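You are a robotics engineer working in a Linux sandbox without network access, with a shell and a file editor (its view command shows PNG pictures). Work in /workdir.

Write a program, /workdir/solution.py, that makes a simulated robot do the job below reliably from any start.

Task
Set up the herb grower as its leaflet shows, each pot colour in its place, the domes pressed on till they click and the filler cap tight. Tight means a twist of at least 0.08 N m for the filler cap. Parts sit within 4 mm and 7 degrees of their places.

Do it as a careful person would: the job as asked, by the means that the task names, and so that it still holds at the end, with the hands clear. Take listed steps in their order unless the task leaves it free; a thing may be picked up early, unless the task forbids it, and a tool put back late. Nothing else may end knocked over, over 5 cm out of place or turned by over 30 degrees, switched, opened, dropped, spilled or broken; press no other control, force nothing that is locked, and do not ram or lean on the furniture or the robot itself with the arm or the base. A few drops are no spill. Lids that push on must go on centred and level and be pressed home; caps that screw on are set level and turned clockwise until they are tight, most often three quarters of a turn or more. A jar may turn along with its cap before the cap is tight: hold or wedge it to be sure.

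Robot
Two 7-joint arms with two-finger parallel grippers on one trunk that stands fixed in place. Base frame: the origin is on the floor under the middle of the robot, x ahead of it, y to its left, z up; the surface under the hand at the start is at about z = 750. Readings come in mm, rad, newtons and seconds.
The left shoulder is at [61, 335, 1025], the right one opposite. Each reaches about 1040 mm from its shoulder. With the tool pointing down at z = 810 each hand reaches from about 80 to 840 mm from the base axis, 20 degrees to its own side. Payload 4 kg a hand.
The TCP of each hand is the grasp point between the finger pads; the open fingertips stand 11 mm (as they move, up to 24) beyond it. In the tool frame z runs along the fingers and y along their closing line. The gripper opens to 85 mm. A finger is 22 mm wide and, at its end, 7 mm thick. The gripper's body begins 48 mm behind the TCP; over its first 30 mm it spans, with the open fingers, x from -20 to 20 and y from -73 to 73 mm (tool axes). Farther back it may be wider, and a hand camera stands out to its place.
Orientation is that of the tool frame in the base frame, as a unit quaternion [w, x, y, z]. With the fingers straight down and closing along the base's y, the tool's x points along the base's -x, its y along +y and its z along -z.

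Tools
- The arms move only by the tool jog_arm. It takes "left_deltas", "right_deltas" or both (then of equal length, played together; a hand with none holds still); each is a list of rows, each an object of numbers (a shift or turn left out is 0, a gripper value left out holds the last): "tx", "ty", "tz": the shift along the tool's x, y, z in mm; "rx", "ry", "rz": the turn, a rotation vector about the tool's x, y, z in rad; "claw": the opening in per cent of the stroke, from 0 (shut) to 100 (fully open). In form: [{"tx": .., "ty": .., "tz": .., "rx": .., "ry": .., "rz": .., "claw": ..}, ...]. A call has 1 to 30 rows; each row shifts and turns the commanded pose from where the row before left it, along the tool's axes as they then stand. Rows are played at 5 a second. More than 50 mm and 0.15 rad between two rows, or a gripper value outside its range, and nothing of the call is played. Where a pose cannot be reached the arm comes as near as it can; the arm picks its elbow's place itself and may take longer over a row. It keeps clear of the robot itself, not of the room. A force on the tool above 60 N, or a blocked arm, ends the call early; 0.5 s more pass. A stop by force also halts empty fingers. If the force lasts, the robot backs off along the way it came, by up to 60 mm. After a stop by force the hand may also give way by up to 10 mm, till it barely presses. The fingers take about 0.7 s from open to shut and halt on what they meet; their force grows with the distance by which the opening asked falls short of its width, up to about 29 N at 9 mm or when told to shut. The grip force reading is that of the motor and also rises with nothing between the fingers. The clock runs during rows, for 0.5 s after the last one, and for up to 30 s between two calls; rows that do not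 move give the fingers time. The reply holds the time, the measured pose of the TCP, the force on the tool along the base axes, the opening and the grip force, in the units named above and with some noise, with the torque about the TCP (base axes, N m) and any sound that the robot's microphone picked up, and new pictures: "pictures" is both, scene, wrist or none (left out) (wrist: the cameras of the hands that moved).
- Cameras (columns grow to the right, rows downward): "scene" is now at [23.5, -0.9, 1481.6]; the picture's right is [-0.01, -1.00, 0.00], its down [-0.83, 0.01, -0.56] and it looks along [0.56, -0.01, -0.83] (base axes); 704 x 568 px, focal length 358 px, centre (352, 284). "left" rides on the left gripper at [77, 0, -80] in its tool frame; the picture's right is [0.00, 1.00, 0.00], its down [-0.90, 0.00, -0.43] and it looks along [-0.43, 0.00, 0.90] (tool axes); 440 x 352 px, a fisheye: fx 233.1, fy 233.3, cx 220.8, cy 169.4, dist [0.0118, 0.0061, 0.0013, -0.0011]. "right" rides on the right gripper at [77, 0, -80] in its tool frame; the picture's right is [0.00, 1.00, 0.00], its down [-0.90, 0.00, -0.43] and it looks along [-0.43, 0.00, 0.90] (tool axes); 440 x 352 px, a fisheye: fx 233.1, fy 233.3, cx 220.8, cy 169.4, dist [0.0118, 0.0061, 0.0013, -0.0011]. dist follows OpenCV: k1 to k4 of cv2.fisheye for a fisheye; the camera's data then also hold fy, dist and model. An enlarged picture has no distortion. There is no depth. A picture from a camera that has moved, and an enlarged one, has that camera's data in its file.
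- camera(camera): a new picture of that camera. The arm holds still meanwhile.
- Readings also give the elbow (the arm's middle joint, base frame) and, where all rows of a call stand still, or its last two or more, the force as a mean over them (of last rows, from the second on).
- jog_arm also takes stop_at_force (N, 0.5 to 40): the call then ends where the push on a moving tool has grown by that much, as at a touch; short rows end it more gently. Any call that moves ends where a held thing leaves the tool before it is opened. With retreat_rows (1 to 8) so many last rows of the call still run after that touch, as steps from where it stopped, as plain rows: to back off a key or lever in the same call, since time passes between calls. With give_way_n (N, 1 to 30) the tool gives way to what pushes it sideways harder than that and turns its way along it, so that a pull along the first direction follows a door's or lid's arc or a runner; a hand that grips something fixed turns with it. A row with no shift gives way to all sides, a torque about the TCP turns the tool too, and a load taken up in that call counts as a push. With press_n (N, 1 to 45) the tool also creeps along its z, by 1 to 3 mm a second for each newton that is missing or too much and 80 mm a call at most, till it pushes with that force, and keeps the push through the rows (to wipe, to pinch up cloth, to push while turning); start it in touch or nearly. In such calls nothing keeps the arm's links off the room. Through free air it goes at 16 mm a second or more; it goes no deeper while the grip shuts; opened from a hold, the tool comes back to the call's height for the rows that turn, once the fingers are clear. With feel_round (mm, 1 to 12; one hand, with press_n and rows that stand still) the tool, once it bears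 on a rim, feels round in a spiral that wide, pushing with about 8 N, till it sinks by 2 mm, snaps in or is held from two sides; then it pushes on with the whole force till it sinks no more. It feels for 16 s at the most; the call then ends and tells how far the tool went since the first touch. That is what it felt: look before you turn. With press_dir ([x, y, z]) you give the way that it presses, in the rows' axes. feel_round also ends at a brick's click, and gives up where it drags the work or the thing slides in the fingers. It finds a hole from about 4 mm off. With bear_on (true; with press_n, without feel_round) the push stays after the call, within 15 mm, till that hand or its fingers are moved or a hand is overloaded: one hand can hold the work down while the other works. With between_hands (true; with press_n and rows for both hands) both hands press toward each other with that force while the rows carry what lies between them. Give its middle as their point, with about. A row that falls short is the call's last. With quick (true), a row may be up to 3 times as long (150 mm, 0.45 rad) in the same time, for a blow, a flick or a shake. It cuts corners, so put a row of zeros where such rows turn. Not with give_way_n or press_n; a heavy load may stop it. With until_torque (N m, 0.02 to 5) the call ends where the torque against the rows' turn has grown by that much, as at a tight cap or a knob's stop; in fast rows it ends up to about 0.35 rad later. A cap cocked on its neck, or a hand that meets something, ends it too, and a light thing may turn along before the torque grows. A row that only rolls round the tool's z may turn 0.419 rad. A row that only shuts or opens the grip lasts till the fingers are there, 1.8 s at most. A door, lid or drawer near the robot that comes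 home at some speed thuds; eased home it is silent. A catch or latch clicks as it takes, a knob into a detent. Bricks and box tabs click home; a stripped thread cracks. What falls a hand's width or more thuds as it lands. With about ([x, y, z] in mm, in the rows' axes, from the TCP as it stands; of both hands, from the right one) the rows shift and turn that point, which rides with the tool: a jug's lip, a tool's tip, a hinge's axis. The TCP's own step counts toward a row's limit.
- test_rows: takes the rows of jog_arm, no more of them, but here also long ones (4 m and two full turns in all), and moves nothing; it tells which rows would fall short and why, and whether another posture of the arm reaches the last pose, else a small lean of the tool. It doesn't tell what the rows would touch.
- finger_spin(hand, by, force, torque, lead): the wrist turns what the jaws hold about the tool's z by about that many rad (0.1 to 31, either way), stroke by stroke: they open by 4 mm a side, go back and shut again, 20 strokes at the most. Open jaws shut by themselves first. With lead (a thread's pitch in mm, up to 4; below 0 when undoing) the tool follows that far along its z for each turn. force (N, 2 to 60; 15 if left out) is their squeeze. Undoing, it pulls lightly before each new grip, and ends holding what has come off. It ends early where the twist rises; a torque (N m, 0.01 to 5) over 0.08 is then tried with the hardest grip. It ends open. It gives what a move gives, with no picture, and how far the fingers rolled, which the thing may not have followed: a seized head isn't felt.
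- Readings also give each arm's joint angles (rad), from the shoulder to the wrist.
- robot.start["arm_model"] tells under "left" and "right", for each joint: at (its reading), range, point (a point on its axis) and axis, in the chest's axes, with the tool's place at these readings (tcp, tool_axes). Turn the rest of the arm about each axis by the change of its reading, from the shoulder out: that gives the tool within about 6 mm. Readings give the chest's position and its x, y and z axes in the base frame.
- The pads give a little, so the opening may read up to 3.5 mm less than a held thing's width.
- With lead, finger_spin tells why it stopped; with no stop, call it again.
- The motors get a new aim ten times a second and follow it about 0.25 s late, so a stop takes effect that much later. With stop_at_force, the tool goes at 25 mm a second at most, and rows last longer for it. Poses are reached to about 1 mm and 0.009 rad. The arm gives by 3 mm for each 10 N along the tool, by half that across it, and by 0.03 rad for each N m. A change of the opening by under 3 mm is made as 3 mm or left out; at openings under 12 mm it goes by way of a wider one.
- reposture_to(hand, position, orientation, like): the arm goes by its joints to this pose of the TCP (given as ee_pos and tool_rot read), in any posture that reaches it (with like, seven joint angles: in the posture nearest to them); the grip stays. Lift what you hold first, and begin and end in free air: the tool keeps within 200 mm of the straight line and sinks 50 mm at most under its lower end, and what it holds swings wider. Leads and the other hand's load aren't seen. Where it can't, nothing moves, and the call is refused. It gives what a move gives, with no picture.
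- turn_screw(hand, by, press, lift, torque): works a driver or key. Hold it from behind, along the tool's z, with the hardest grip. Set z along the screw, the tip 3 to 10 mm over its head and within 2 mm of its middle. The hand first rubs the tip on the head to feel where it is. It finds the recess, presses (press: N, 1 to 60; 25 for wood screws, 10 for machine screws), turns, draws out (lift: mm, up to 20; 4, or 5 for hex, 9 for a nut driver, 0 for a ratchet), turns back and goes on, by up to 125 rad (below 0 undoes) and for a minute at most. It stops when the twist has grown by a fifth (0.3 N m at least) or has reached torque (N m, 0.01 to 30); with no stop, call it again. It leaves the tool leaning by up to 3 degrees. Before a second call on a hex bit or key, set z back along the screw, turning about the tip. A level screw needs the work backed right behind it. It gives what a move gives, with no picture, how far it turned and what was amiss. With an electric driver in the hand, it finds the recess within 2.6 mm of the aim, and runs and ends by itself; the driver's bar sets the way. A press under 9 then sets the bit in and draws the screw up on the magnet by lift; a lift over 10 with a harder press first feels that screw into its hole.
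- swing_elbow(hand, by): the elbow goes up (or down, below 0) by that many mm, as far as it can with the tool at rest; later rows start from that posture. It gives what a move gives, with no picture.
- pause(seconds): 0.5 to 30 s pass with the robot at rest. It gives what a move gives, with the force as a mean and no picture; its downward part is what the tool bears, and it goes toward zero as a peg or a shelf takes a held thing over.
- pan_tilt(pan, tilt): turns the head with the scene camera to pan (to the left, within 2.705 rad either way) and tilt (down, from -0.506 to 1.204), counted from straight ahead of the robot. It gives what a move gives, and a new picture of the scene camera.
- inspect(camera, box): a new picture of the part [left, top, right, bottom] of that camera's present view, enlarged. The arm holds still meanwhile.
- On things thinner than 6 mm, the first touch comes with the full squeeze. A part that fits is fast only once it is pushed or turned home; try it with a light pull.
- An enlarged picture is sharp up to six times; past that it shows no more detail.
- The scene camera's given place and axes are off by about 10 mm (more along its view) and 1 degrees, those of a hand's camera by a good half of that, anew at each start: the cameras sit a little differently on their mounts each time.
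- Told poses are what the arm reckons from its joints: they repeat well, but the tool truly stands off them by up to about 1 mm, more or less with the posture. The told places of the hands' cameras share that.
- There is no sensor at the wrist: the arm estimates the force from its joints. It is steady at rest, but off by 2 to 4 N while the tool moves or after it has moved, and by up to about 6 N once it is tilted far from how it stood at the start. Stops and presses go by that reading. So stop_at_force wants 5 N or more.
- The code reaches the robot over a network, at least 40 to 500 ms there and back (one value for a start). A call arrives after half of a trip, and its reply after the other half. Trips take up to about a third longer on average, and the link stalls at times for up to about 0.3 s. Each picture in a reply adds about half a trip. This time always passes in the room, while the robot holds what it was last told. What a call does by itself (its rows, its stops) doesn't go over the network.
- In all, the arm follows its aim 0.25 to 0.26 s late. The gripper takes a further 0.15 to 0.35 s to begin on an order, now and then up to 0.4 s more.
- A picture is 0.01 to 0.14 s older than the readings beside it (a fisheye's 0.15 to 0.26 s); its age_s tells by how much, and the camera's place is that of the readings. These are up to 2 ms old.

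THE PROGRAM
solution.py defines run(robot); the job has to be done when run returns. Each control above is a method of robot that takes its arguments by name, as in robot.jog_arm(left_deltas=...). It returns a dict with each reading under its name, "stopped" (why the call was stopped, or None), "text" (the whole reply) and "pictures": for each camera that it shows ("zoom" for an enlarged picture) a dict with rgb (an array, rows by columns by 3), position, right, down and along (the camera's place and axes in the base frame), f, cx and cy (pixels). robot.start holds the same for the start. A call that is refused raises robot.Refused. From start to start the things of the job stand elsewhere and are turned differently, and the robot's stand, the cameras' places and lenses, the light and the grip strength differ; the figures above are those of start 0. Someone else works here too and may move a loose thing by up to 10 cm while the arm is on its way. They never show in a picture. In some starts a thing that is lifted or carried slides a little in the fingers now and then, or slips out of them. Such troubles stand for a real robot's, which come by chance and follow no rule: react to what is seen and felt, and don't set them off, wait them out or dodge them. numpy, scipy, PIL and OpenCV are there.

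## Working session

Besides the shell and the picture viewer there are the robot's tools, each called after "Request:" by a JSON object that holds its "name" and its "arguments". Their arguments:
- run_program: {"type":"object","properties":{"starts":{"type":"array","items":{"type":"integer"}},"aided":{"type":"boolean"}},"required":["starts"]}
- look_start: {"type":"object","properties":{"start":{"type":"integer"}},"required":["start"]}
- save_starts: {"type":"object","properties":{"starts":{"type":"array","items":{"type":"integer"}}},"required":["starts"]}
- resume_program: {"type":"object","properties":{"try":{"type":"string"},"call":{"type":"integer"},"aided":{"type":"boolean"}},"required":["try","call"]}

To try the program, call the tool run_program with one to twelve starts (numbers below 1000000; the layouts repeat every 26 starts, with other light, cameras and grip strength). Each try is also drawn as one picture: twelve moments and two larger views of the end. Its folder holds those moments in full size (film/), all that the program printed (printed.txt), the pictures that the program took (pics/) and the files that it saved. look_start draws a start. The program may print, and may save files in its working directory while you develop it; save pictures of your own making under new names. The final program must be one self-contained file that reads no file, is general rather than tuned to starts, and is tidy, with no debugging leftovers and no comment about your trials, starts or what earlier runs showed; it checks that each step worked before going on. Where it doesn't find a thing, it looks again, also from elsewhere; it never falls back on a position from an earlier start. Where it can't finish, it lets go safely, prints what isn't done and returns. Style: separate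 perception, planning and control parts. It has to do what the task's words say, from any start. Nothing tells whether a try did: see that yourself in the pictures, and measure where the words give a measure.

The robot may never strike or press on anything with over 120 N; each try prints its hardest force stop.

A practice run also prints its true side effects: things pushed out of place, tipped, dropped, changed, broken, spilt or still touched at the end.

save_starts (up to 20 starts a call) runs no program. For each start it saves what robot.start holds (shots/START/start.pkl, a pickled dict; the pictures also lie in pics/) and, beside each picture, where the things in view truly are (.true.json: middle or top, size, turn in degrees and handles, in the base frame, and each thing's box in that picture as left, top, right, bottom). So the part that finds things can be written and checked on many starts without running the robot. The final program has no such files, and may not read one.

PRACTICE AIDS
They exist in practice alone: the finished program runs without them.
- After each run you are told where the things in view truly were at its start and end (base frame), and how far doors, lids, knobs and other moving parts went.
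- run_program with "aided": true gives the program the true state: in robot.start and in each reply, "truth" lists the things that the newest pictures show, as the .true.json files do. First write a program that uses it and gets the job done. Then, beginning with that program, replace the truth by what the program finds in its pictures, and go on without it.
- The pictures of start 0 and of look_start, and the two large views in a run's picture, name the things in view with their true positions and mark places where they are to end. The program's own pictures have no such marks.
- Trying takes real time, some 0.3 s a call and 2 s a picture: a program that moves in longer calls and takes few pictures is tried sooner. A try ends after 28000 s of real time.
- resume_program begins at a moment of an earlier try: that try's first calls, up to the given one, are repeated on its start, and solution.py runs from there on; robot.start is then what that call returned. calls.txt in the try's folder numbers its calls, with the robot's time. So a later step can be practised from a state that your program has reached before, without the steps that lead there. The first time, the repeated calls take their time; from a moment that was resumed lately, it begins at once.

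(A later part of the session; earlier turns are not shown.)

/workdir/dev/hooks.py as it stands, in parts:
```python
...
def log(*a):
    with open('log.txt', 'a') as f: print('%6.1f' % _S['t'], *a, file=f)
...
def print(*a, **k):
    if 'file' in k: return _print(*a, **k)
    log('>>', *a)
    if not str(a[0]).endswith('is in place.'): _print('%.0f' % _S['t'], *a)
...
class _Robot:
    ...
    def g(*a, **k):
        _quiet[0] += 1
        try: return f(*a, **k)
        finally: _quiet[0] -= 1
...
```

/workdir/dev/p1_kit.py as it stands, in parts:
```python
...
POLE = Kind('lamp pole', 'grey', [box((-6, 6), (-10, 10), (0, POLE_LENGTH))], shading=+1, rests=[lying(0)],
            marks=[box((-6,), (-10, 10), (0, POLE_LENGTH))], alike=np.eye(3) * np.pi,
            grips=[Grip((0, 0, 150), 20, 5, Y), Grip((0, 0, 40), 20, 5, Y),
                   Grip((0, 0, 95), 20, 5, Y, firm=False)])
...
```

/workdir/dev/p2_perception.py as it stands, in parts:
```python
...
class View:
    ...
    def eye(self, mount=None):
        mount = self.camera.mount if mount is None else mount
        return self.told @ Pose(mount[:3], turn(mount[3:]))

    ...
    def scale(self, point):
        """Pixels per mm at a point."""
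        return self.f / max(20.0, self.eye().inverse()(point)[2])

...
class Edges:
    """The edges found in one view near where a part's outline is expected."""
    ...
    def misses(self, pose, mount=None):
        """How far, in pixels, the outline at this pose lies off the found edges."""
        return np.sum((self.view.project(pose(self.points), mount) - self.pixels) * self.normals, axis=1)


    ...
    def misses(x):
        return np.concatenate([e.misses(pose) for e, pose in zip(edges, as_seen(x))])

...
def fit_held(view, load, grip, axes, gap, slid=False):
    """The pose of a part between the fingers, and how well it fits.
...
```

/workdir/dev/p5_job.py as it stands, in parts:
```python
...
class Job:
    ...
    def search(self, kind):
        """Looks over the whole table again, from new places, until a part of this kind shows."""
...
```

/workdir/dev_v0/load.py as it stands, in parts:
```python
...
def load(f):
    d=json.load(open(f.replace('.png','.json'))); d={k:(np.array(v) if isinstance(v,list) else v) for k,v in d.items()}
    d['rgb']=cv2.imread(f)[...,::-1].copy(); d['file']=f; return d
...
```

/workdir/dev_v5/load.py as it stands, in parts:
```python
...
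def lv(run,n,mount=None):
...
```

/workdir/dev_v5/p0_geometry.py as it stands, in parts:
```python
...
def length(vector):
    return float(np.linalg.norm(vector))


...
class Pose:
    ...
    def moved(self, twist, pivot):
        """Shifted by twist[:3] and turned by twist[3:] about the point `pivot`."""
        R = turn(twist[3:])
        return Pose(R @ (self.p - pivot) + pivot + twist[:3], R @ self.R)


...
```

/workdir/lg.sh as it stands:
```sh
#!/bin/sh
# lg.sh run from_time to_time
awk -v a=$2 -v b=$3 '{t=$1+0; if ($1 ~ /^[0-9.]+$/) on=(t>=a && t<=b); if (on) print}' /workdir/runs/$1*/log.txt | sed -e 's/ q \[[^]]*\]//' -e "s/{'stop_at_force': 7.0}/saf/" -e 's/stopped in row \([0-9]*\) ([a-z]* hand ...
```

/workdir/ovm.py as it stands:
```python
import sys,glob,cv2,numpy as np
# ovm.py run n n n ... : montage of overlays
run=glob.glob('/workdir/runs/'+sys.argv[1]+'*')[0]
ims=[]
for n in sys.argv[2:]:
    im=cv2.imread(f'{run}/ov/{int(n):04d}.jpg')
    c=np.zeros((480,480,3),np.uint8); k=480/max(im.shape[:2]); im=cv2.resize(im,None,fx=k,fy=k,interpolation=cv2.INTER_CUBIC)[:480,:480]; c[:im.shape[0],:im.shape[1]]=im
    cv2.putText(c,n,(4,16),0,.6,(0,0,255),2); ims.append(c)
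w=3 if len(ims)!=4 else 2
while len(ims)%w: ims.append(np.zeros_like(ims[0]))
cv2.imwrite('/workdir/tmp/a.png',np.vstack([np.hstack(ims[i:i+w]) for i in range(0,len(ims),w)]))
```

```bash
cd /workdir; ./lg.sh 020_start29 400 500 200 | grep -v "^ *[a-z]"; ./lg.sh 020_start29 930 1100 200 | grep "fit\|saf\|press\|>>"
```

```text
 408.9 #266 r 8 [ 613. -214.1 849.7] yaw 90 tilt 25 F [1.2, 0.1, 1.1] g 85.3 
 408.9 notice [267] 0.4s plug [ 614.9 -178.7 761.2] tilt 87 0.88
 411.9 #269 r 8 [ 614.9 -245.8 843.7] yaw 90 tilt 55 F [2.5, 0.6, 1.6] g 85.3 
 416.3 #272 r 17 [ 615.1 -178.9 873. ] yaw 0 tilt 0 F [1.2, 0.1, 0.6] g 85.3 
 416.3 study [267, 270, 273] 3.4s plug [ 614.9 -178.7 761.2] -> [ 615.1 -179.1 761.2] tilt 87 bottom 750.0 0.76 true-err [ 1.1 -1.1 0.2] tilt 87 yaw -106.0
 416.3 plan plug [ 615.1 -179.1 761.2] 1.5s cost 1.5 side -1 pick [ 614.4 -187.6 774.3] yaw -87 tilt -15 gap 80 drop 0.0 -> STOP [ 424.9 -160.4 776.1] yaw 9 tilt -0
 425.3 #275 r 16 [ 614. -187.8 811.1] yaw -87 tilt -15 F [0.0, -1.0, 0.2] g 80.4 
 425.3 fit 276 plug q 0.87 moved [0. 0. 0.] [-0. -0. 0.2] true-err [ 1.1 -1. 0.2] tilt 87 yaw -106.0
 428.2 #277 r 10 {'stop_at_force': 7} [ 615. -188.1 774.1] yaw -87 tilt -15 F [1.2, 0.7, 1.3] g 80.4 
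 430.1 #278 r 1 [ 614.7 -188.1 774.1] yaw -87 tilt -15 F [1.3, 0.5, 1.4] g 57.3 
 431.5 #279 r 1 [ 614.7 -188.1 774.1] yaw -87 tilt -15 F [1.3, 0.5, 1.4] g 80.8 
 431.5 >> The fingers missed the plug.
 432.9 #280 r 4 [ 614.8 -188.2 823.8] yaw -87 tilt -15 F [-0.1, -0.3, 0.2] g 80.8 
 432.9 plan plug [ 615.1 -179.1 761.2] 1.5s cost 1.5 side -1 pick [ 614.4 -186.8 773.8] yaw 93 tilt 10 gap 80 drop 0.0 -> STOP [ 424.2 -160.6 775.4] yaw -171 tilt -5
 440.8 #282 r 28 [ 614.6 -213.4 849.7] yaw 90 tilt 25 F [0.2, -0.6, 0.9] g 85.3 
 440.8 notice [283] 0.4s plug [ 614. -182. 761.2] tilt 87 0.85
 443.7 #285 r 8 [ 614.8 -249.4 844.1] yaw 90 tilt 55 F [1.1, 1.5, 1.0] g 85.3 
 447.5 #288 r 14 [ 613.9 -181.5 866.5] yaw 150 tilt 0 F [-0.2, 0.3, 0.6] g 85.3 
 447.5 study [283, 286, 289] 3.4s plug [ 614. -182. 761.2] -> [ 613.9 -182. 761.2] tilt 87 bottom 750.0 0.77 true-err [ 0.9 -1. 0.2] tilt 87 yaw -102.0
 447.5 plan plug [ 613.9 -182. 761.2] 1.5s cost 1.4 side -1 pick [ 613.2 -188.8 773.1] yaw 93 tilt 5 gap 80 drop 0.0 -> STOP [ 426.9 -200.7 773.1] yaw -170 tilt 5
 455.6 #291 r 12 [ 613. -189.4 809.9] yaw 92 tilt 5 F [0.5, 0.7, -0.3] g 80.4 
 455.6 fit 292 plug q 0.96 moved [0. 0.1 0. ] [ 0. 0. -0.3] true-err [ 0.9 -0.9 0.2] tilt 87 yaw -102.0
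 458.5 #293 r 10 {'stop_at_force': 7} [ 613.6 -188.7 773. ] yaw 92 tilt 5 F [-0.7, 0.4, 1.6] g 80.4 
 460.8 #294 r 1 [ 613.4 -188.5 773.6] yaw 93 tilt 5 F [-0.5, 0.6, 2.8] g 56.8 
 465.9 #296 r 22 [ 425.4 -198.9 788. ] yaw -170 tilt 5 F [-0.6, 0.3, 0.4] g 56.0 
 468.0 #297 r 10 {'stop_at_force': 7} [ 427.3 -200.2 774.7] yaw -170 tilt 5 F [1.0, 1.6, 0.6] g 55.6 TOUCH8 
 469.2 #298 r 1 [ 427.3 -200.3 774.8] yaw -170 tilt 5 F [1.2, 1.6, 0.6] g 65.7 
 470.4 #299 r 3 [ 426.9 -199.9 815.1] yaw -170 tilt 5 F [1.0, -0.8, -1.0] g 65.7 
 470.4 plan plug [ 420.9 -201.3 761.1] 0.3s cost 3.2 side -1 pick [ 420.9 -173.3 777.6] yaw 90 tilt -30 gap 50 drop 15.7 -> seat [533.7 -95.5 843.7] yaw 90 tilt 57
 474.9 #301 r 17 [ 421.3 -195.2 856.1] yaw 90 tilt -0 F [0.8, 0.2, 0.8] g 85.3 
 474.9 notice [302] 0.4s plug [ 421.4 -201. 761.1] tilt 87 0.85; dome [ 407.1 -349.1 768.5] 0.70
 478.0 #304 r 9 [ 420.9 -253.6 824.5] yaw 90 tilt 40 F [0.0, -0.4, 2.3] g 85.3 
 482.4 #307 r 17 [ 421.6 -201.2 843.6] yaw 0 tilt -0 F [1.0, -0.2, 0.9] g 85.3 
 482.4 study [302, 305, 308] 3.5s plug [ 421.4 -201. 761.1] -> [ 421.4 -201.5 761.2] tilt 87 bottom 750.0 0.79 true-err [ 0.4 -0.5 0.2] tilt 87 yaw 7.0
 482.4 plan plug [ 421.4 -201.5 761.2] 0.2s cost 3.2 side -1 pick [ 415.8 -174.1 777.7] yaw 102 tilt -30 gap 50 drop 15.7 -> seat [537.6 -95.3 843.6] yaw 105 tilt 57
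 490.6 #310 r 18 [ 416.2 -173.9 815.3] yaw 101 tilt -30 F [1.0, -1.5, 0.5] g 50.4 
 490.6 fit 311 plug q 0.81 moved [ 0. -0.1 -0. ] [ 0. 0. -0.1] true-err [ 0.5 -0.6 0.2] tilt 87 yaw 7.0
 493.5 #312 r 10 {'stop_at_force': 7} [ 416.1 -174.5 776.7] yaw 102 tilt -30 F [-1.3, 0.6, 0.4] g 50.4 
 494.9 #313 r 1 [ 416.2 -174.4 776.9] yaw 102 tilt -30 F [-1.2, 0.6, 0.5] g 24.4 
 498.8 #315 r 16 [538.6 -94.5 915.5] yaw 104 tilt 57 F [2.7, 1.8, 1.7] g 24.4 
 498.8 fit 316 plug q 0.92 moved [-0.6 -0.2 0.1] [-0.1 0.2 -0. ] true-err [ 0.4 -0.9 0.2] tilt 1 yaw -42.0
 498.8 fit 316 plug q 1.00 moved [-0.4 -0.5 0.9] [-0.5 0.2 0. ] true-err [ 0.5 -0.9 -1.8] tilt 1 yaw -42.0
 498.8 fit 316 green pot q 0.88 moved [-0. 0. -0.] [ 0. -0. 0.] true-err [ 0.2 -1.2 0.1] tilt 0 yaw 167.0
 498.8 fit 316 green pot q 0.93 moved [ 0. 0. -0.3] [ 0. -0. 0.] true-err [ 0.2 -1.1 -0.3] tilt 0 yaw 167.0
 938.0 fit 544 lamp pole q 0.49 moved [-0. 0.3 -0. ] [ 0. -0. 0.3] true-err [ 0.5 -1.1 -0. ] tilt 90 yaw -30.0
 947.9 fit 549 lamp pole q 0.60 moved [-0.1 -0.5 -0.3] [-0.1 0. 0. ] true-err [-3.3 -1.1 -1.3] tilt 3 yaw -91.0
 947.9 fit 549 lamp pole q 0.94 moved [-0.4 -0.1 0.2] [ 0.1 -0.1 -0. ] true-err [ 5.3 -0.9 -2.2] tilt 3 yaw -91.0
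 949.6 fit 552 lamp pole q 0.92 moved [ 0. -0.2 0.6] [-0. -0. 0.] true-err [ 5.8 -0.4 -3.7] tilt 1 yaw -92.0
 949.6 fit 552 lamp pole q 0.84 moved [-0.5 -0.1 0.7] [-0.1 -0.2 -0. ] true-err [ 7.1 -0.4 -6.5] tilt 1 yaw -92.0
 949.6 fit 552 tank q 0.80 moved [-0.8 0.5 -0. ] [ 0. -0. -0.] 
 949.6 fit 552 tank q 0.81 moved [-0.2 0.1 0.3] [ 0. -0. -0.] 
 957.3 #557 l 5 {'press_n': 12} [627.8 -41.8 980.6] yaw 178 tilt -34 F [-1.1, 0.7, 11.7] g 20.0 
 960.1 fit 561 lamp pole q 0.84 moved [-0.2 0.1 -0.3] [ 0. 0.1 -0. ] true-err [ 6. -1.3 -7.2] tilt 0 yaw -91.0
 960.1 fit 561 lamp pole q 0.92 moved [-1.6 0.1 0.1] [ 0.1 0.8 -0. ] true-err [ 4.1 -1.3 -8.6] tilt 0 yaw -91.0
 960.1 fit 561 tank q 0.87 moved [-0.3 -0.3 0. ] [ 0. -0. -0.] 
 960.1 fit 561 tank q 0.85 moved [-0.3 0.1 0.4] [ 0. -0. -0.] 
 967.8 #566 l 5 {'press_n': 12} [627.8 -43.4 985.3] yaw 178 tilt -34 F [0.5, 0.9, 11.3] g 20.0 
 970.5 fit 570 lamp pole q 0.46 moved [-0. 0.2 -0. ] [ 0.2 0. -0. ] true-err [ 7.2 -0.4 -10.6] tilt 2 yaw -91.0
 970.5 fit 570 lamp pole q 0.96 moved [-1.1 0. 1. ] [ 0.1 0.2 -0. ] true-err [ 3.8 -0.6 -7.9] tilt 2 yaw -91.0
 970.5 fit 570 tank q 0.86 moved [ 0. -0. 0.] [ 0. -0. -0.] 
 970.5 fit 570 tank q 0.85 moved [-0.2 0. 0.4] [ 0. -0. -0.] 
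 978.5 #575 l 5 {'press_n': 12} [631.7 -42.8 980.3] yaw 179 tilt -35 F [0.4, 1.1, 11.1] g 20.0 
 986.1 #581 l 5 {'press_n': 12} [629. -42.3 980.3] yaw 178 tilt -34 F [-0.6, 0.5, 11.4] g 20.0 
 993.9 #587 l 5 {'press_n': 12} [631.4 -41.7 980.3] yaw 179 tilt -34 F [0.5, -0.2, 9.9] g 20.0 
1001.6 #593 l 5 {'press_n': 12} [629.8 -43.6 980.4] yaw 179 tilt -34 F [-0.1, 2.1, 11.2] g 20.0 
1009.3 #599 l 5 {'press_n': 12} [629.4 -41.8 980.2] yaw 179 tilt -34 F [-2.1, 1.3, 11.1] g 20.0 
1017.1 #604 l 5 {'press_n': 12} [632.4 -43.3 940. ] yaw 179 tilt -35 F [-0.8, 3.7, 11.8] g 20.0 
1026.1 fit 610 pot deck q 0.94 moved [ 1. 0. -0.] [ 0. -0. -0.2] true-err [ 1.7 -0.9 0.1] tilt 0 yaw -92.0
1026.1 fit 610 lamp pole q 0.88 moved [ 0.5 -0.7 -0.9] [ 0. -0. 0.6] true-err [ 1.8 -2. -1.2] tilt 0 yaw -92.0
1026.1 fit 610 lamp pole q 0.88 moved [ 0.2 -0.1 -0. ] [0.1 0.1 0.1] true-err [ 1.6 -1.4 -0.2] tilt 0 yaw -92.0
1026.1 >> The lamp pole is in place.
1036.1 fit 618 lamp q 0.75 moved [-0.1 0.3 0. ] [0. 0. 0.3] true-err [ 0.9 -1.5 -0.1] tilt 0 yaw -89.0
1046.6 fit 623 lamp q 0.89 moved [-0.1 -0.6 0. ] [0. 0. 0.2] true-err [ 0.6 -0.7 -0.7] tilt 0 yaw -92.0
1046.6 fit 623 lamp q 0.92 moved [-0. -0.6 0.7] [0. 0.4 0.2] true-err [ 0.7 -0.8 0. ] tilt 0 yaw -92.0
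1046.6 fit 623 lamp pole q 0.70 moved [ 0.1 -0.1 -0. ] [ 0. 0. -0.] true-err [ 0.7 -1.6 -0.2] tilt 0 yaw -92.0
1046.6 fit 623 lamp pole q 0.70 moved [-0. -0. -0.2] [-0. 0. -0.] true-err [ 0.7 -1.6 -0.4] tilt 0 yaw -92.0
1054.6 #627 r 5 {'press_n': 10} [649.9 -42.5 974.6] yaw -1 tilt 16 F [-0.3, -0.5, 7.7] g 28.8 
1059.1 fit 632 pot deck q 0.96 moved [-0.2 0.4 0. ] [ 0. -0. -0.1] true-err [ 0.6 -0.6 0.1] tilt 0 yaw -92.0
1059.1 fit 632 lamp q 0.70 moved [-0.1 -0. 0.3] [-0.4 1.5 -0.1] true-err [ 3.1 -1. 0.1] tilt 2 yaw -92.0
1059.1 >> The lamp is in place.
1062.9 >> The herb grower is set up.
```

```bash
cd /workdir; ./lg.sh 020_start29 925 1020 200 | head -60; python3 ovm.py 020_start29 549 552 561 570 623 610
```

```text
 925.9 #536 l 10 {'stop_at_force': 7} [499.5 278.7 775.3] yaw 60 tilt 0 F [0.2, 0.1, -0.3] g 20.0 TOUCH9 
 927.1 #537 l 1 [499.6 278.7 775.2] yaw 60 tilt 0 F [0.3, -0.1, -0.9] g 30.8 
 928.4 #538 l 3 [499.3 278.6 815.6] yaw 60 tilt 0 F [-0.5, -0.8, -3.1] g 30.8 
 928.4 plan lamp pole [499.6 278.8 756. ] 0.2s cost 3.8 side 1 pick [532.9 336.4 774.3] yaw -120 tilt 55 gap 46 drop 0.0 -> seat [634.2 -42.2 941.3] yaw 179 tilt -35
 935.0 #540 l 28 [516.9 308. 952.4] yaw -120 tilt 25 F [1.2, -1.7, -0.6] g 85.3 
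 935.0 notice [541] 0.4s lamp pole [500.5 277.6 756. ] tilt 90 0.79; dome [591. 165.7 768.5] 0.54
 935.0 plan lamp pole [500.5 277.6 756. ] 0.2s cost 3.8 side 1 pick [533.6 335.4 774.3] yaw -120 tilt 55 gap 46 drop 0.0 -> seat [634.2 -42.2 941.3] yaw 179 tilt -35
 938.0 #543 l 8 [532.8 336. 799.3] yaw -120 tilt 55 F [1.3, -0.9, -0.8] g 46.1 
 938.0 fit 544 lamp pole q 0.49 moved [-0. 0.3 -0. ] [ 0. -0. 0.3] true-err [ 0.5 -1.1 -0. ] tilt 90 yaw -30.0
 940.2 #545 l 7 {'stop_at_force': 7} [533.6 335.1 773.7] yaw -120 tilt 55 F [2.0, -0.2, -1.5] g 46.1 
 941.6 #546 l 1 [533.7 335.2 774.5] yaw -120 tilt 55 F [1.6, -0.9, -1.9] g 20.0 
 947.9 #548 l 28 [ 633.4 -41.7 1007. ] yaw 179 tilt -35 F [0.6, -1.7, -4.2] g 20.0 
 947.9 fit 549 lamp pole q 0.60 moved [-0.1 -0.5 -0.3] [-0.1 0. 0. ] true-err [-3.3 -1.1 -1.3] tilt 3 yaw -91.0
 947.9 fit 549 lamp pole q 0.94 moved [-0.4 -0.1 0.2] [ 0.1 -0.1 -0. ] true-err [ 5.3 -0.9 -2.2] tilt 3 yaw -91.0
 949.6 #551 l 3 [ 627.8 -42.6 1008.2] yaw 178 tilt -33 F [0.4, -0.3, -5.0] g 20.0 
 949.6 fit 552 lamp pole q 0.92 moved [ 0. -0.2 0.6] [-0. -0. 0.] true-err [ 5.8 -0.4 -3.7] tilt 1 yaw -92.0
 949.6 fit 552 lamp pole q 0.84 moved [-0.5 -0.1 0.7] [-0.1 -0.2 -0. ] true-err [ 7.1 -0.4 -6.5] tilt 1 yaw -92.0
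 949.6 fit 552 tank q 0.80 moved [-0.8 0.5 -0. ] [ 0. -0. -0.] 
 949.6 fit 552 tank q 0.81 moved [-0.2 0.1 0.3] [ 0. -0. -0.] 
 951.3 #553 l 3 [628.2 -41.1 991.7] yaw 178 tilt -33 F [0.6, 0.3, -3.8] g 20.0 
 953.1 #554 l 6 {'stop_at_force': 7} [627.3 -42.2 980.9] yaw 179 tilt -33 F [-0.2, 0.3, -2.0] g 20.0 
 954.4 #555 l 11 {'stop_at_force': 7} [627.2 -42.3 980.8] yaw 179 tilt -34 F [-0.8, -0.4, -3.3] g 20.0 TOUCH3 
 955.7 #556 l 17 {'stop_at_force': 7} [628.3 -40.5 981.1] yaw 178 tilt -34 F [0.2, -1.0, -2.7] g 20.0 TOUCH4 
 957.3 #557 l 5 {'press_n': 12} [627.8 -41.8 980.6] yaw 178 tilt -34 F [-1.1, 0.7, 11.7] g 20.0 
 958.5 #558 l 3 [628.3 -41.3 980.7] yaw 179 tilt -34 F [-1.2, 0.7, 8.6] g 20.0 
 960.1 #560 l 4 [627.9 -41.5 999.7] yaw 178 tilt -33 F [0.1, -0.1, -5.1] g 20.0 
 960.1 fit 561 lamp pole q 0.84 moved [-0.2 0.1 -0.3] [ 0. 0.1 -0. ] true-err [ 6. -1.3 -7.2] tilt 0 yaw -91.0
 960.1 fit 561 lamp pole q 0.92 moved [-1.6 0.1 0.1] [ 0.1 0.8 -0. ] true-err [ 4.1 -1.3 -8.6] tilt 0 yaw -91.0
 960.1 fit 561 tank q 0.87 moved [-0.3 -0.3 0. ] [ 0. -0. -0.] 
 960.1 fit 561 tank q 0.85 moved [-0.3 0.1 0.4] [ 0. -0. -0.] 
 961.7 #562 l 3 [628.1 -41.5 994.3] yaw 179 tilt -33 F [1.0, 0.2, -3.0] g 20.0 
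 963.5 #563 l 6 {'stop_at_force': 7} [626.9 -42.7 985.8] yaw 179 tilt -34 F [1.3, 0.8, 1.6] g 20.0 
 964.8 #564 l 11 {'stop_at_force': 7} [627.4 -41.2 985.7] yaw 179 tilt -34 F [0.7, 0.5, -1.8] g 20.0 TOUCH3 
 966.2 #565 l 18 {'stop_at_force': 7} [626.4 -43. 985.6] yaw 178 tilt -34 F [1.3, 0.3, -3.1] g 20.0 TOUCH4 
 967.8 #566 l 5 {'press_n': 12} [627.8 -43.4 985.3] yaw 178 tilt -34 F [0.5, 0.9, 11.3] g 20.0 
 969.0 #567 l 3 [627.6 -43. 985.3] yaw 178 tilt -35 F [0.5, 0.0, 8.9] g 20.0 
 970.5 #569 l 4 [ 627.6 -42.2 1002.4] yaw 178 tilt -33 F [-0.1, -1.2, -3.3] g 20.0 
 970.5 fit 570 lamp pole q 0.46 moved [-0. 0.2 -0. ] [ 0.2 0. -0. ] true-err [ 7.2 -0.4 -10.6] tilt 2 yaw -91.0
 970.5 fit 570 lamp pole q 0.96 moved [-1.1 0. 1. ] [ 0.1 0.2 -0. ] true-err [ 3.8 -0.6 -7.9] tilt 2 yaw -91.0
 970.5 fit 570 tank q 0.86 moved [ 0. -0. 0.] [ 0. -0. -0.] 
 970.5 fit 570 tank q 0.85 moved [-0.2 0. 0.4] [ 0. -0. -0.] 
 972.1 #571 l 3 [632.4 -41.6 995.4] yaw 179 tilt -34 F [0.8, -0.6, -2.5] g 20.0 
 974.0 #572 l 6 {'stop_at_force': 7} [633. -42.3 984.5] yaw 178 tilt -34 F [-1.1, 0.7, -2.7] g 20.0 
 975.5 #573 l 11 {'stop_at_force': 7} [631.8 -41.9 980.7] yaw 179 tilt -34 F [1.5, -0.2, -1.2] g 20.0 TOUCH5 
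 976.9 #574 l 15 {'stop_at_force': 7} [632.1 -43. 980.7] yaw 179 tilt -34 F [1.0, 0.0, -1.9] g 20.0 TOUCH4 
 978.5 #575 l 5 {'press_n': 12} [631.7 -42.8 980.3] yaw 179 tilt -35 F [0.4, 1.1, 11.1] g 20.0 
 979.7 #576 l 3 [632.2 -42.5 980.4] yaw 179 tilt -35 F [1.0, 0.5, 8.0] g 20.0 
 981.0 #577 l 3 [629.3 -41.6 986.3] yaw 178 tilt -33 F [1.3, -0.3, -4.5] g 20.0 
 981.8 #578 l 1 {'stop_at_force': 7} [629.4 -42.6 985.3] yaw 178 tilt -34 F [1.1, 0.3, -4.1] g 20.0 
 983.2 #579 l 11 {'stop_at_force': 7} [629.6 -42. 980.8] yaw 179 tilt -34 F [0.3, -0.3, -2.8] g 20.0 TOUCH4 
 984.5 #580 l 15 {'stop_at_force': 7} [629.6 -40.9 980.6] yaw 179 tilt -34 F [0.2, -0.9, -2.0] g 20.0 TOUCH3 
 986.1 #581 l 5 {'press_n': 12} [629. -42.3 980.3] yaw 178 tilt -34 F [-0.6, 0.5, 11.4] g 20.0 
 987.3 #582 l 3 [629.5 -42.5 980.3] yaw 179 tilt -34 F [0.3, 0.8, 8.0] g 20.0 
 988.5 #583 l 3 [631.4 -40.2 986.9] yaw 179 tilt -33 F [1.5, -0.3, -5.0] g 20.0 
 989.5 #584 l 2 {'stop_at_force': 7} [632.3 -40. 985. ] yaw 179 tilt -34 F [0.6, 0.0, -2.4] g 20.0 
 990.9 #585 l 11 {'stop_at_force': 7} [630.8 -41. 980.8] yaw 179 tilt -34 F [0.9, 0.9, -1.1] g 20.0 TOUCH4 
 992.3 #586 l 15 {'stop_at_force': 7} [632.1 -41.6 980.6] yaw 179 tilt -34 F [0.9, 0.1, -1.7] g 20.0 TOUCH4 
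 993.9 #587 l 5 {'press_n': 12} [631.4 -41.7 980.3] yaw 179 tilt -34 F [0.5, -0.2, 9.9] g 20.0 
 995.1 #588 l 3 [631.4 -41.5 980.2] yaw 179 tilt -35 F [0.3, -0.3, 8.0] g 20.0 
 996.3 #589 l 3 [630.4 -43.1 985.7] yaw 178 tilt -33 F [1.4, -0.3, -4.1] g 20.0 
```

View /workdir/tmp/a.png

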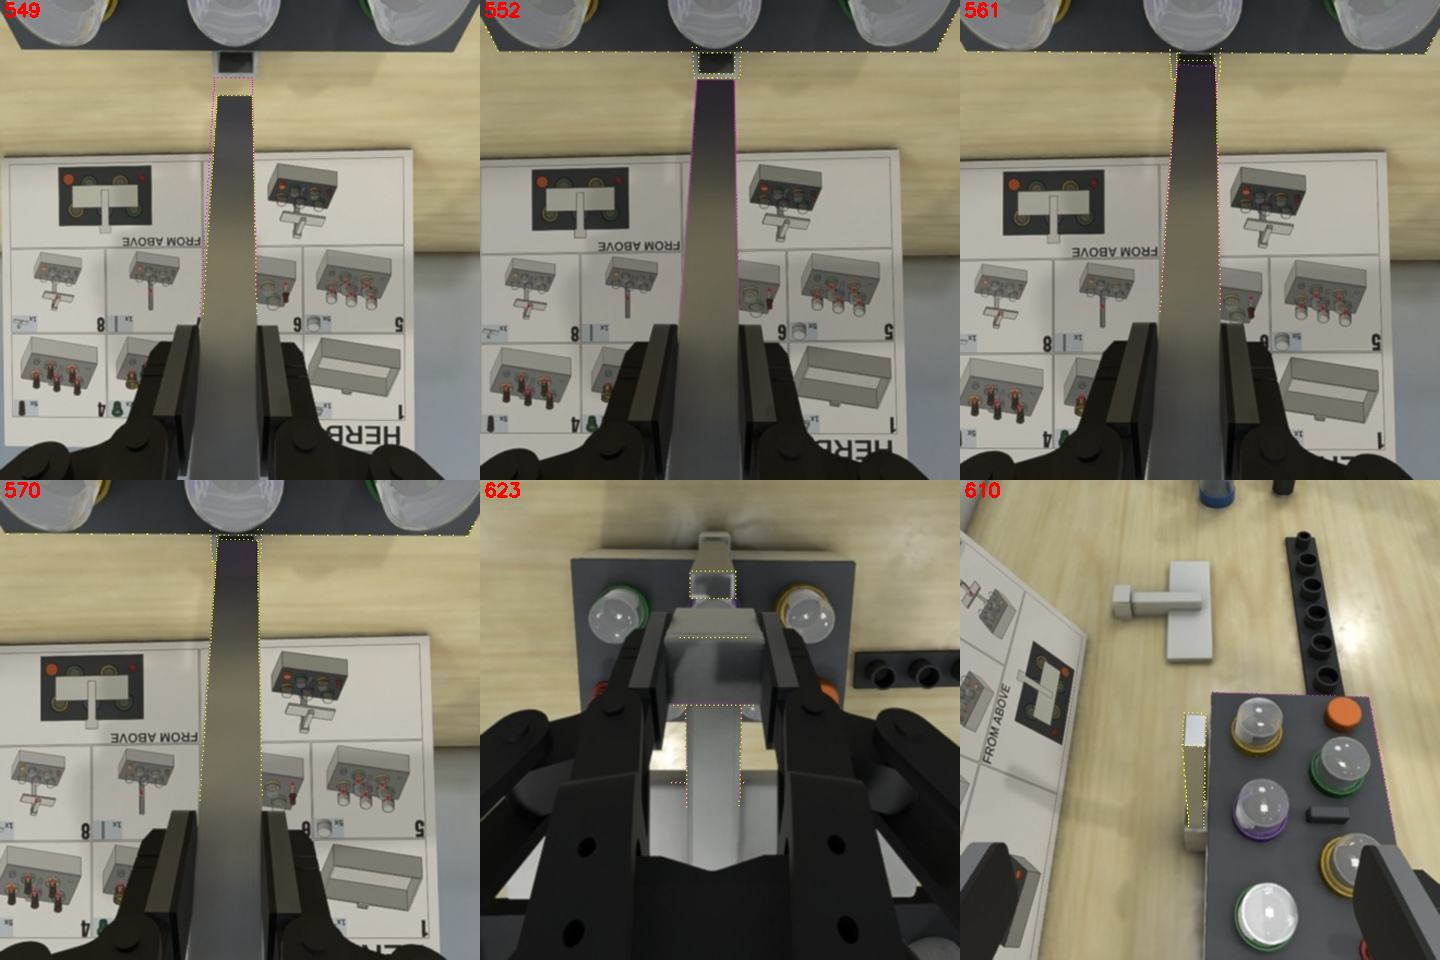

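```bash
cd /workdir; cat > t36.py <<'E'
import glob,re,numpy as np
pat=re.compile(r'fit (\d+) (.*?) q ([\d.]+) moved.*?true-err \[([^\]]*)\] tilt (\d+)')
for f in sorted(glob.glob('runs/01[79]*/log.txt')+glob.glob('runs/02*/log.txt')):
    L=open(f).read().split('\n')
    for i in range(1,len(L)-1):
        a,b=pat.search(L[i]),pat.search(L[i+1])
        if not(a and b and ' jog_' in L[i-1] and a.group(1,2)==b.group(1,2)): continue
        if float(re.search(r' g ([\d.]+)',L[i-1]).group(1))>60: continue
        ea,eb=(np.array(m.group(4).split(),float) for m in (a,b)); qa,qb=float(a.group(3)),float(b.group(3)); tilt=int(a.group(5)); tilt=min(tilt,180-tilt)
        used=qb>(0.7 if qa<0.45 else max(0.92,qa+0.1))
        if used or tilt>1 or abs(ea[2])>2 or a.group(2)=='lamp pole':
            print(f[5:-8],a.group(1),a.group(2).ljust(12),'tilt',tilt,'| %.2f'%qa,ea,'| %.2f'%qb,eb,'USED' if used else '')
E
python3 t36.py
```

```text
017_start46 102 purple pot   tilt 0 | 0.61 [-3.3  2.1 -3.9] | 0.88 [-2.2  1.4 -2.4] 
017_start46 276 plug         tilt 5 | 0.38 [ 2.3 -1.8  6.8] | 0.63 [ 1.3 -0.2  0. ] 
017_start47 59 pot deck     tilt 2 | 0.59 [1.6 0.3 2.4] | 0.86 [1.5 0.4 0.5] 
017_start47 117 yellow pot   tilt 1 | 0.51 [-1.2  1.2 -2.9] | 0.80 [-2.3  3.3 -7.3] 
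017_start47 214 plug         tilt 0 | 0.87 [ 0.2 -0.4 -0.9] | 1.00 [ 0.1 -0.5 -0.9] USED
017_start47 523 lamp pole    tilt 1 | 0.95 [0.7 0.7 1.3] | 0.96 [ 2.9  0.6 -1.9] 
019_start26 78 green pot    tilt 0 | 0.76 [ 0.7 -0.6 -0.4] | 0.99 [ 1.  -0.4  0.1] USED
019_start26 116 yellow pot   tilt 2 | 0.72 [-0.  -0.6 -0.6] | 0.72 [-1.   2.3 -3.9] 
019_start26 205 plug         tilt 1 | 0.85 [-0.1 -1.2 -1. ] | 1.00 [ 0.1 -1.3 -1.5] USED
019_start26 243 plug         tilt 1 | 0.82 [-0.1 -1.5 -0.3] | 0.93 [-0.1 -2.4 -2. ] USED
019_start26 461 lamp pole    tilt 1 | 0.71 [-0.7 -1.2 -1.2] | 0.86 [ 3.  -1.2 -3.1] 
019_start27 120 yellow pot   tilt 0 | 0.65 [0.3 0.5 0.2] | 1.00 [-0.2  0.7  0.6] USED
019_start27 221 plug         tilt 0 | 0.85 [-0.3 -0.8 -0.6] | 0.96 [-0.3 -0.7 -0.2] USED
019_start27 260 plug         tilt 0 | 0.79 [-0.3  0.1 -0.6] | 0.97 [-0.4 -0.1 -0.6] USED
019_start27 472 lamp pole    tilt 0 | 0.93 [ 0.7 -0.6 -0.5] | 0.89 [ 2.3 -0.5 -1.7] 
019_start28 119 yellow pot   tilt 0 | 0.82 [ 1.4 -0.2 -0.5] | 0.95 [0.4 0.1 0.2] USED
019_start28 146 yellow pot   tilt 0 | 0.83 [-0.9  0.2 -0.2] | 0.93 [-0.8  0.  -0.1] USED
019_start28 225 plug         tilt 0 | 0.87 [-0.3 -0.1 -0.9] | 1.00 [-0.2 -0.1 -0.6] USED
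019_start28 263 plug         tilt 0 | 0.81 [-0.1 -0.9 -1.1] | 0.95 [-0.3 -1.4 -1.4] USED
019_start28 465 lamp pole    tilt 0 | 0.88 [ 0.8 -0.2 -0.4] | 0.93 [ 1.7 -0.4 -0.5] 
019_start28 497 lamp pole    tilt 0 | 0.73 [ 0.3 -0.5 -0.4] | 0.80 [ 1.3 -0.6 -0.4] 
019_start29 78 green pot    tilt 0 | 0.71 [-0.5  0.5 -0.3] | 0.93 [-0.5  0.7 -1.8] USED
019_start29 182 plug         tilt 1 | 0.79 [ 0.2 -0.3 -0.2] | 0.96 [ 0.2 -0.4 -0. ] USED
019_start29 220 plug         tilt 1 | 0.64 [-1.3 -2.8 -2.7] | 0.84 [-0.9 -2.2 -2.1] 
019_start29 253 plug         tilt 0 | 0.77 [ 0.2 -2.  -3.3] | 1.00 [ 0.7 -0.8 -0. ] USED
019_start30 78 green pot    tilt 3 | 0.76 [-1.   1.6 -1.8] | 1.00 [ 0.4  0.2 -0.2] USED
019_start30 165 yellow pot   tilt 0 | 0.63 [ 0.  -0.6  0.2] | 1.00 [-0.3 -0.2 -0.2] USED
019_start30 475 lamp pole    tilt 0 | 0.92 [ 0.5 -0.6  0.3] | 0.94 [ 0.9 -0.6  0. ] 
019_start31 81 green pot    tilt 0 | 0.80 [ 0.3 -0.1  0.3] | 0.95 [ 0.6 -0.1  0.4] USED
019_start31 102 purple pot   tilt 0 | 0.80 [-1.  -0.1  0.1] | 0.96 [-1.  -0.2 -0.5] USED
019_start31 184 plug         tilt 1 | 0.82 [ 0.2 -0.2 -0.8] | 0.96 [ 0.3 -0.1 -0.4] USED
019_start31 222 plug         tilt 1 | 0.55 [-2.5 -2.3 -5.2] | 0.68 [-5.  -3.  -6.5] 
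019_start31 260 plug         tilt 0 | 0.80 [ 0.1 -0.4 -0.6] | 0.94 [-0.3 -0.9 -1.2] USED
019_start31 488 lamp pole    tilt 0 | 0.91 [-0.4 -0.6 -0.2] | 0.91 [ 1.1 -0.6 -2.1] 
019_start35 318 plug         tilt 0 | 0.86 [-0.5 -0.2 -0.2] | 0.98 [-0.5 -0.4 -1. ] USED
019_start35 525 lamp pole    tilt 0 | 0.82 [-0.5 -0.5 -3.1] | 0.90 [ 1.9 -0.4 -3.8] 
019_start37 481 lamp pole    tilt 1 | 0.78 [0.4 0.  2.2] | 0.86 [3.1 0.2 1.6] 
019_start41 59 pot deck     tilt 2 | 0.60 [-0.4  0.1  1.4] | 0.81 [0.2 0.1 0.5] 
019_start41 135 yellow pot   tilt 0 | 0.60 [ 0.7  0.2 -0.1] | 0.97 [1.  0.2 0.8] USED
019_start41 195 plug         tilt 1 | 0.89 [-0.3  0.  -0.7] | 1.00 [-0.1  0.2 -1.7] USED
019_start41 214 plug         tilt 0 | 0.88 [-0.6 -0.6 -0.7] | 0.99 [-0.  -0.  -0.3] USED
019_start41 567 lamp pole    tilt 0 | 0.94 [ 0.4 -0.4  0.3] | 0.97 [ 1.9 -0.5 -1.5] 
019_start42 185 plug         tilt 6 | 0.59 [ 1.1  1.  -2.6] | 1.00 [0.1 0.1 0.4] USED
019_start42 242 plug         tilt 1 | 0.70 [0.7 0.2 0.2] | 0.96 [ 0.6 -0.3  0. ] USED
019_start42 474 lamp pole    tilt 0 | 0.90 [1.1 0.9 0.1] | 0.90 [1.3 0.9 0.1] 
019_start44 78 green pot    tilt 0 | 0.79 [ 3.  -0.5  0.1] | 0.93 [ 3.  -0.5  0.6] USED
019_start44 140 yellow pot   tilt 0 | 0.81 [-0.2  0.7 -0.6] | 0.93 [ 0.1  0.4 -0.6] USED
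019_start44 218 plug         tilt 0 | 0.80 [ 0.1 -0.5 -0.4] | 0.98 [-0.1 -0.7 -0.6] USED
019_start44 237 plug         tilt 1 | 0.81 [ 0.6 -0.2 -0.9] | 0.94 [ 0.3 -0.8 -1.6] USED
019_start44 594 lamp pole    tilt 1 | 0.62 [ 0.5 -0.3 -0.1] | 0.92 [ 3.3 -0.1 -1.3] 
019_start44 604 lamp pole    tilt 1 | 0.92 [ 3.2 -0.6 -3.1] | 0.92 [ 3.2 -0.6 -3. ] 
019_start44 614 lamp pole    tilt 1 | 0.92 [ 3.7 -0.5 -3.2] | 0.90 [ 4.3 -0.5 -4.9] 
019_start50 78 green pot    tilt 0 | 0.67 [-0.4  0.1 -0.1] | 0.96 [-0.4  0.1 -0.2] USED
019_start50 488 lamp pole    tilt 0 | 0.93 [ 0.3  0.3 -0.6] | 0.88 [ 1.1  0.3 -0.6] 
020_start29 514 level float  tilt 0 | 0.81 [-0.4 -0.8  0.2] | 0.97 [ 0.1 -0.5  0.9] USED
020_start29 549 lamp pole    tilt 3 | 0.60 [-3.3 -1.1 -1.3] | 0.94 [ 5.3 -0.9 -2.2] USED
020_start29 552 lamp pole    tilt 1 | 0.92 [ 5.8 -0.4 -3.7] | 0.84 [ 7.1 -0.4 -6.5] 
020_start29 561 lamp pole    tilt 0 | 0.84 [ 6.  -1.3 -7.2] | 0.92 [ 4.1 -1.3 -8.6] 
020_start29 570 lamp pole    tilt 2 | 0.46 [  7.2  -0.4 -10.6] | 0.96 [ 3.8 -0.6 -7.9] USED
```

```bash
cd /workdir; cat > t37.py <<'E'
exec(open('dev/load.py').read())
import re
pat=re.compile(r'fit (\d+) lamp pole q')
V=[]
for f in sorted(glob.glob('runs/01[79]*/log.txt')+glob.glob('runs/02*/log.txt')):
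    run=f[5:-8]; last=0
    for n in sorted(set(map(int,pat.findall(open(f).read())))):
        d=pickle.load(open(f'runs/{run}/views/{n:04d}.pkl','rb'))
        if d['load'] and not last: V.append((run,lv(run,n)))
        last=bool(d['load'])
def setup(v):
    grip=min(POLE.grips[:2],key=lambda g:length(v.load.pose(g.point)-v.tool.p))
    yl=v.tool.R[:,1]; up=v.load.pose.R[:,0]; return grip,np.c_[np.cross(yl,up),yl,up]
if __name__=='__main__':
  for run,v in V:
    grip,axes=setup(v)
    pose,q=fit_held(v,v.load,grip,axes,20.)
    e=Edges(v,POLE.held,pose,(),3.0); m=e.misses(pose); P=pose(e.points); sc=np.array([v.scale(p) for p in P])
    h=P[:,2]-P[:,2].min(); s=''
    for lo,hi in ((2,50),(50,100),(100,140)):
        w=[np.median((m/sc)[(h>lo)&(h<hi)&(e.normals[:,0]*sg>.8)]) for sg in (1,-1)]
        s+=' %5.2f'%sum(w)
    print(run,v.n,'q %.2f'%q,'too wide by',s,'tip %.2f'%np.median((m/sc)[(h<2)&(abs(e.normals[:,1])>.8)]),'scale %.1f'%sc.mean(), v.eye().p.round(), pose(POLE.middle).round())
E
python3 t37.py 2>&1 | grep -v Warn | grep -v "return\|ret ="
```

```text
017_start47 523 q 0.96 too wide by   0.56  0.23  0.26 tip 0.05 scale 2.0 [ 571.   15. 1021.] [701.   8. 939.]
019_start26 461 q 0.71 too wide by   0.89  0.21  0.45 tip 1.82 scale 2.1 [ 534.  -34. 1020.] [651. -42. 939.]
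019_start27 472 q 0.93 too wide by   0.53  0.27  0.11 tip -0.05 scale 2.0 [ 520.    5. 1031.] [649.  10. 939.]
019_start28 465 q 0.88 too wide by   0.70  0.53  0.43 tip 0.12 scale 2.1 [ 529.  -89. 1030.] [651. -90. 940.]
019_start28 497 q 0.74 too wide by   0.75  0.51  0.31 tip 0.10 scale 2.1 [ 527.  -89. 1029.] [649. -92. 939.]
019_start30 475 q 0.92 too wide by   0.66  0.42  0.21 tip -0.06 scale 2.0 [ 518.  -90. 1024.] [649. -91. 938.]
019_start31 488 q 0.91 too wide by   0.63  0.41  0.28 tip 0.11 scale 1.8 [ 517.  -91. 1033.] [655. -96. 940.]
019_start35 525 q 0.82 too wide by   0.64  0.58  0.37 tip -0.15 scale 2.1 [ 531. -138. 1025.] [ 650. -139.  937.]
019_start37 481 q 0.78 too wide by   0.68  0.48  0.22 tip 0.07 scale 2.1 [ 529.    7. 1019.] [649.  11. 940.]
019_start41 567 q 0.94 too wide by   0.60  0.44  0.30 tip 0.07 scale 2.1 [ 520.   61. 1021.] [642.  58. 938.]
019_start42 474 q 0.90 too wide by   0.55  0.39  0.24 tip -0.18 scale 2.0 [ 567.    5. 1026.] [697.  10. 937.]
019_start44 594 q 0.62 too wide by   0.94  0.66  0.58 tip -0.11 scale 2.0 [ 521.    7. 1024.] [650.  10. 938.]
019_start50 488 q 0.93 too wide by   0.34  0.09  0.04 tip -0.24 scale 1.9 [ 513.    8. 1030.] [648.   9. 939.]
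020_start29 549 q 0.60 too wide by   1.54  1.16  0.11 tip -0.07 scale 2.1 [ 529.  -36. 1019.] [652. -43. 940.]
020_start29 623 q 0.88 too wide by   0.33   nan   nan tip nan scale 3.0 [ 685.  -46. 1121.] [ 639.  -44. 1089.]
```

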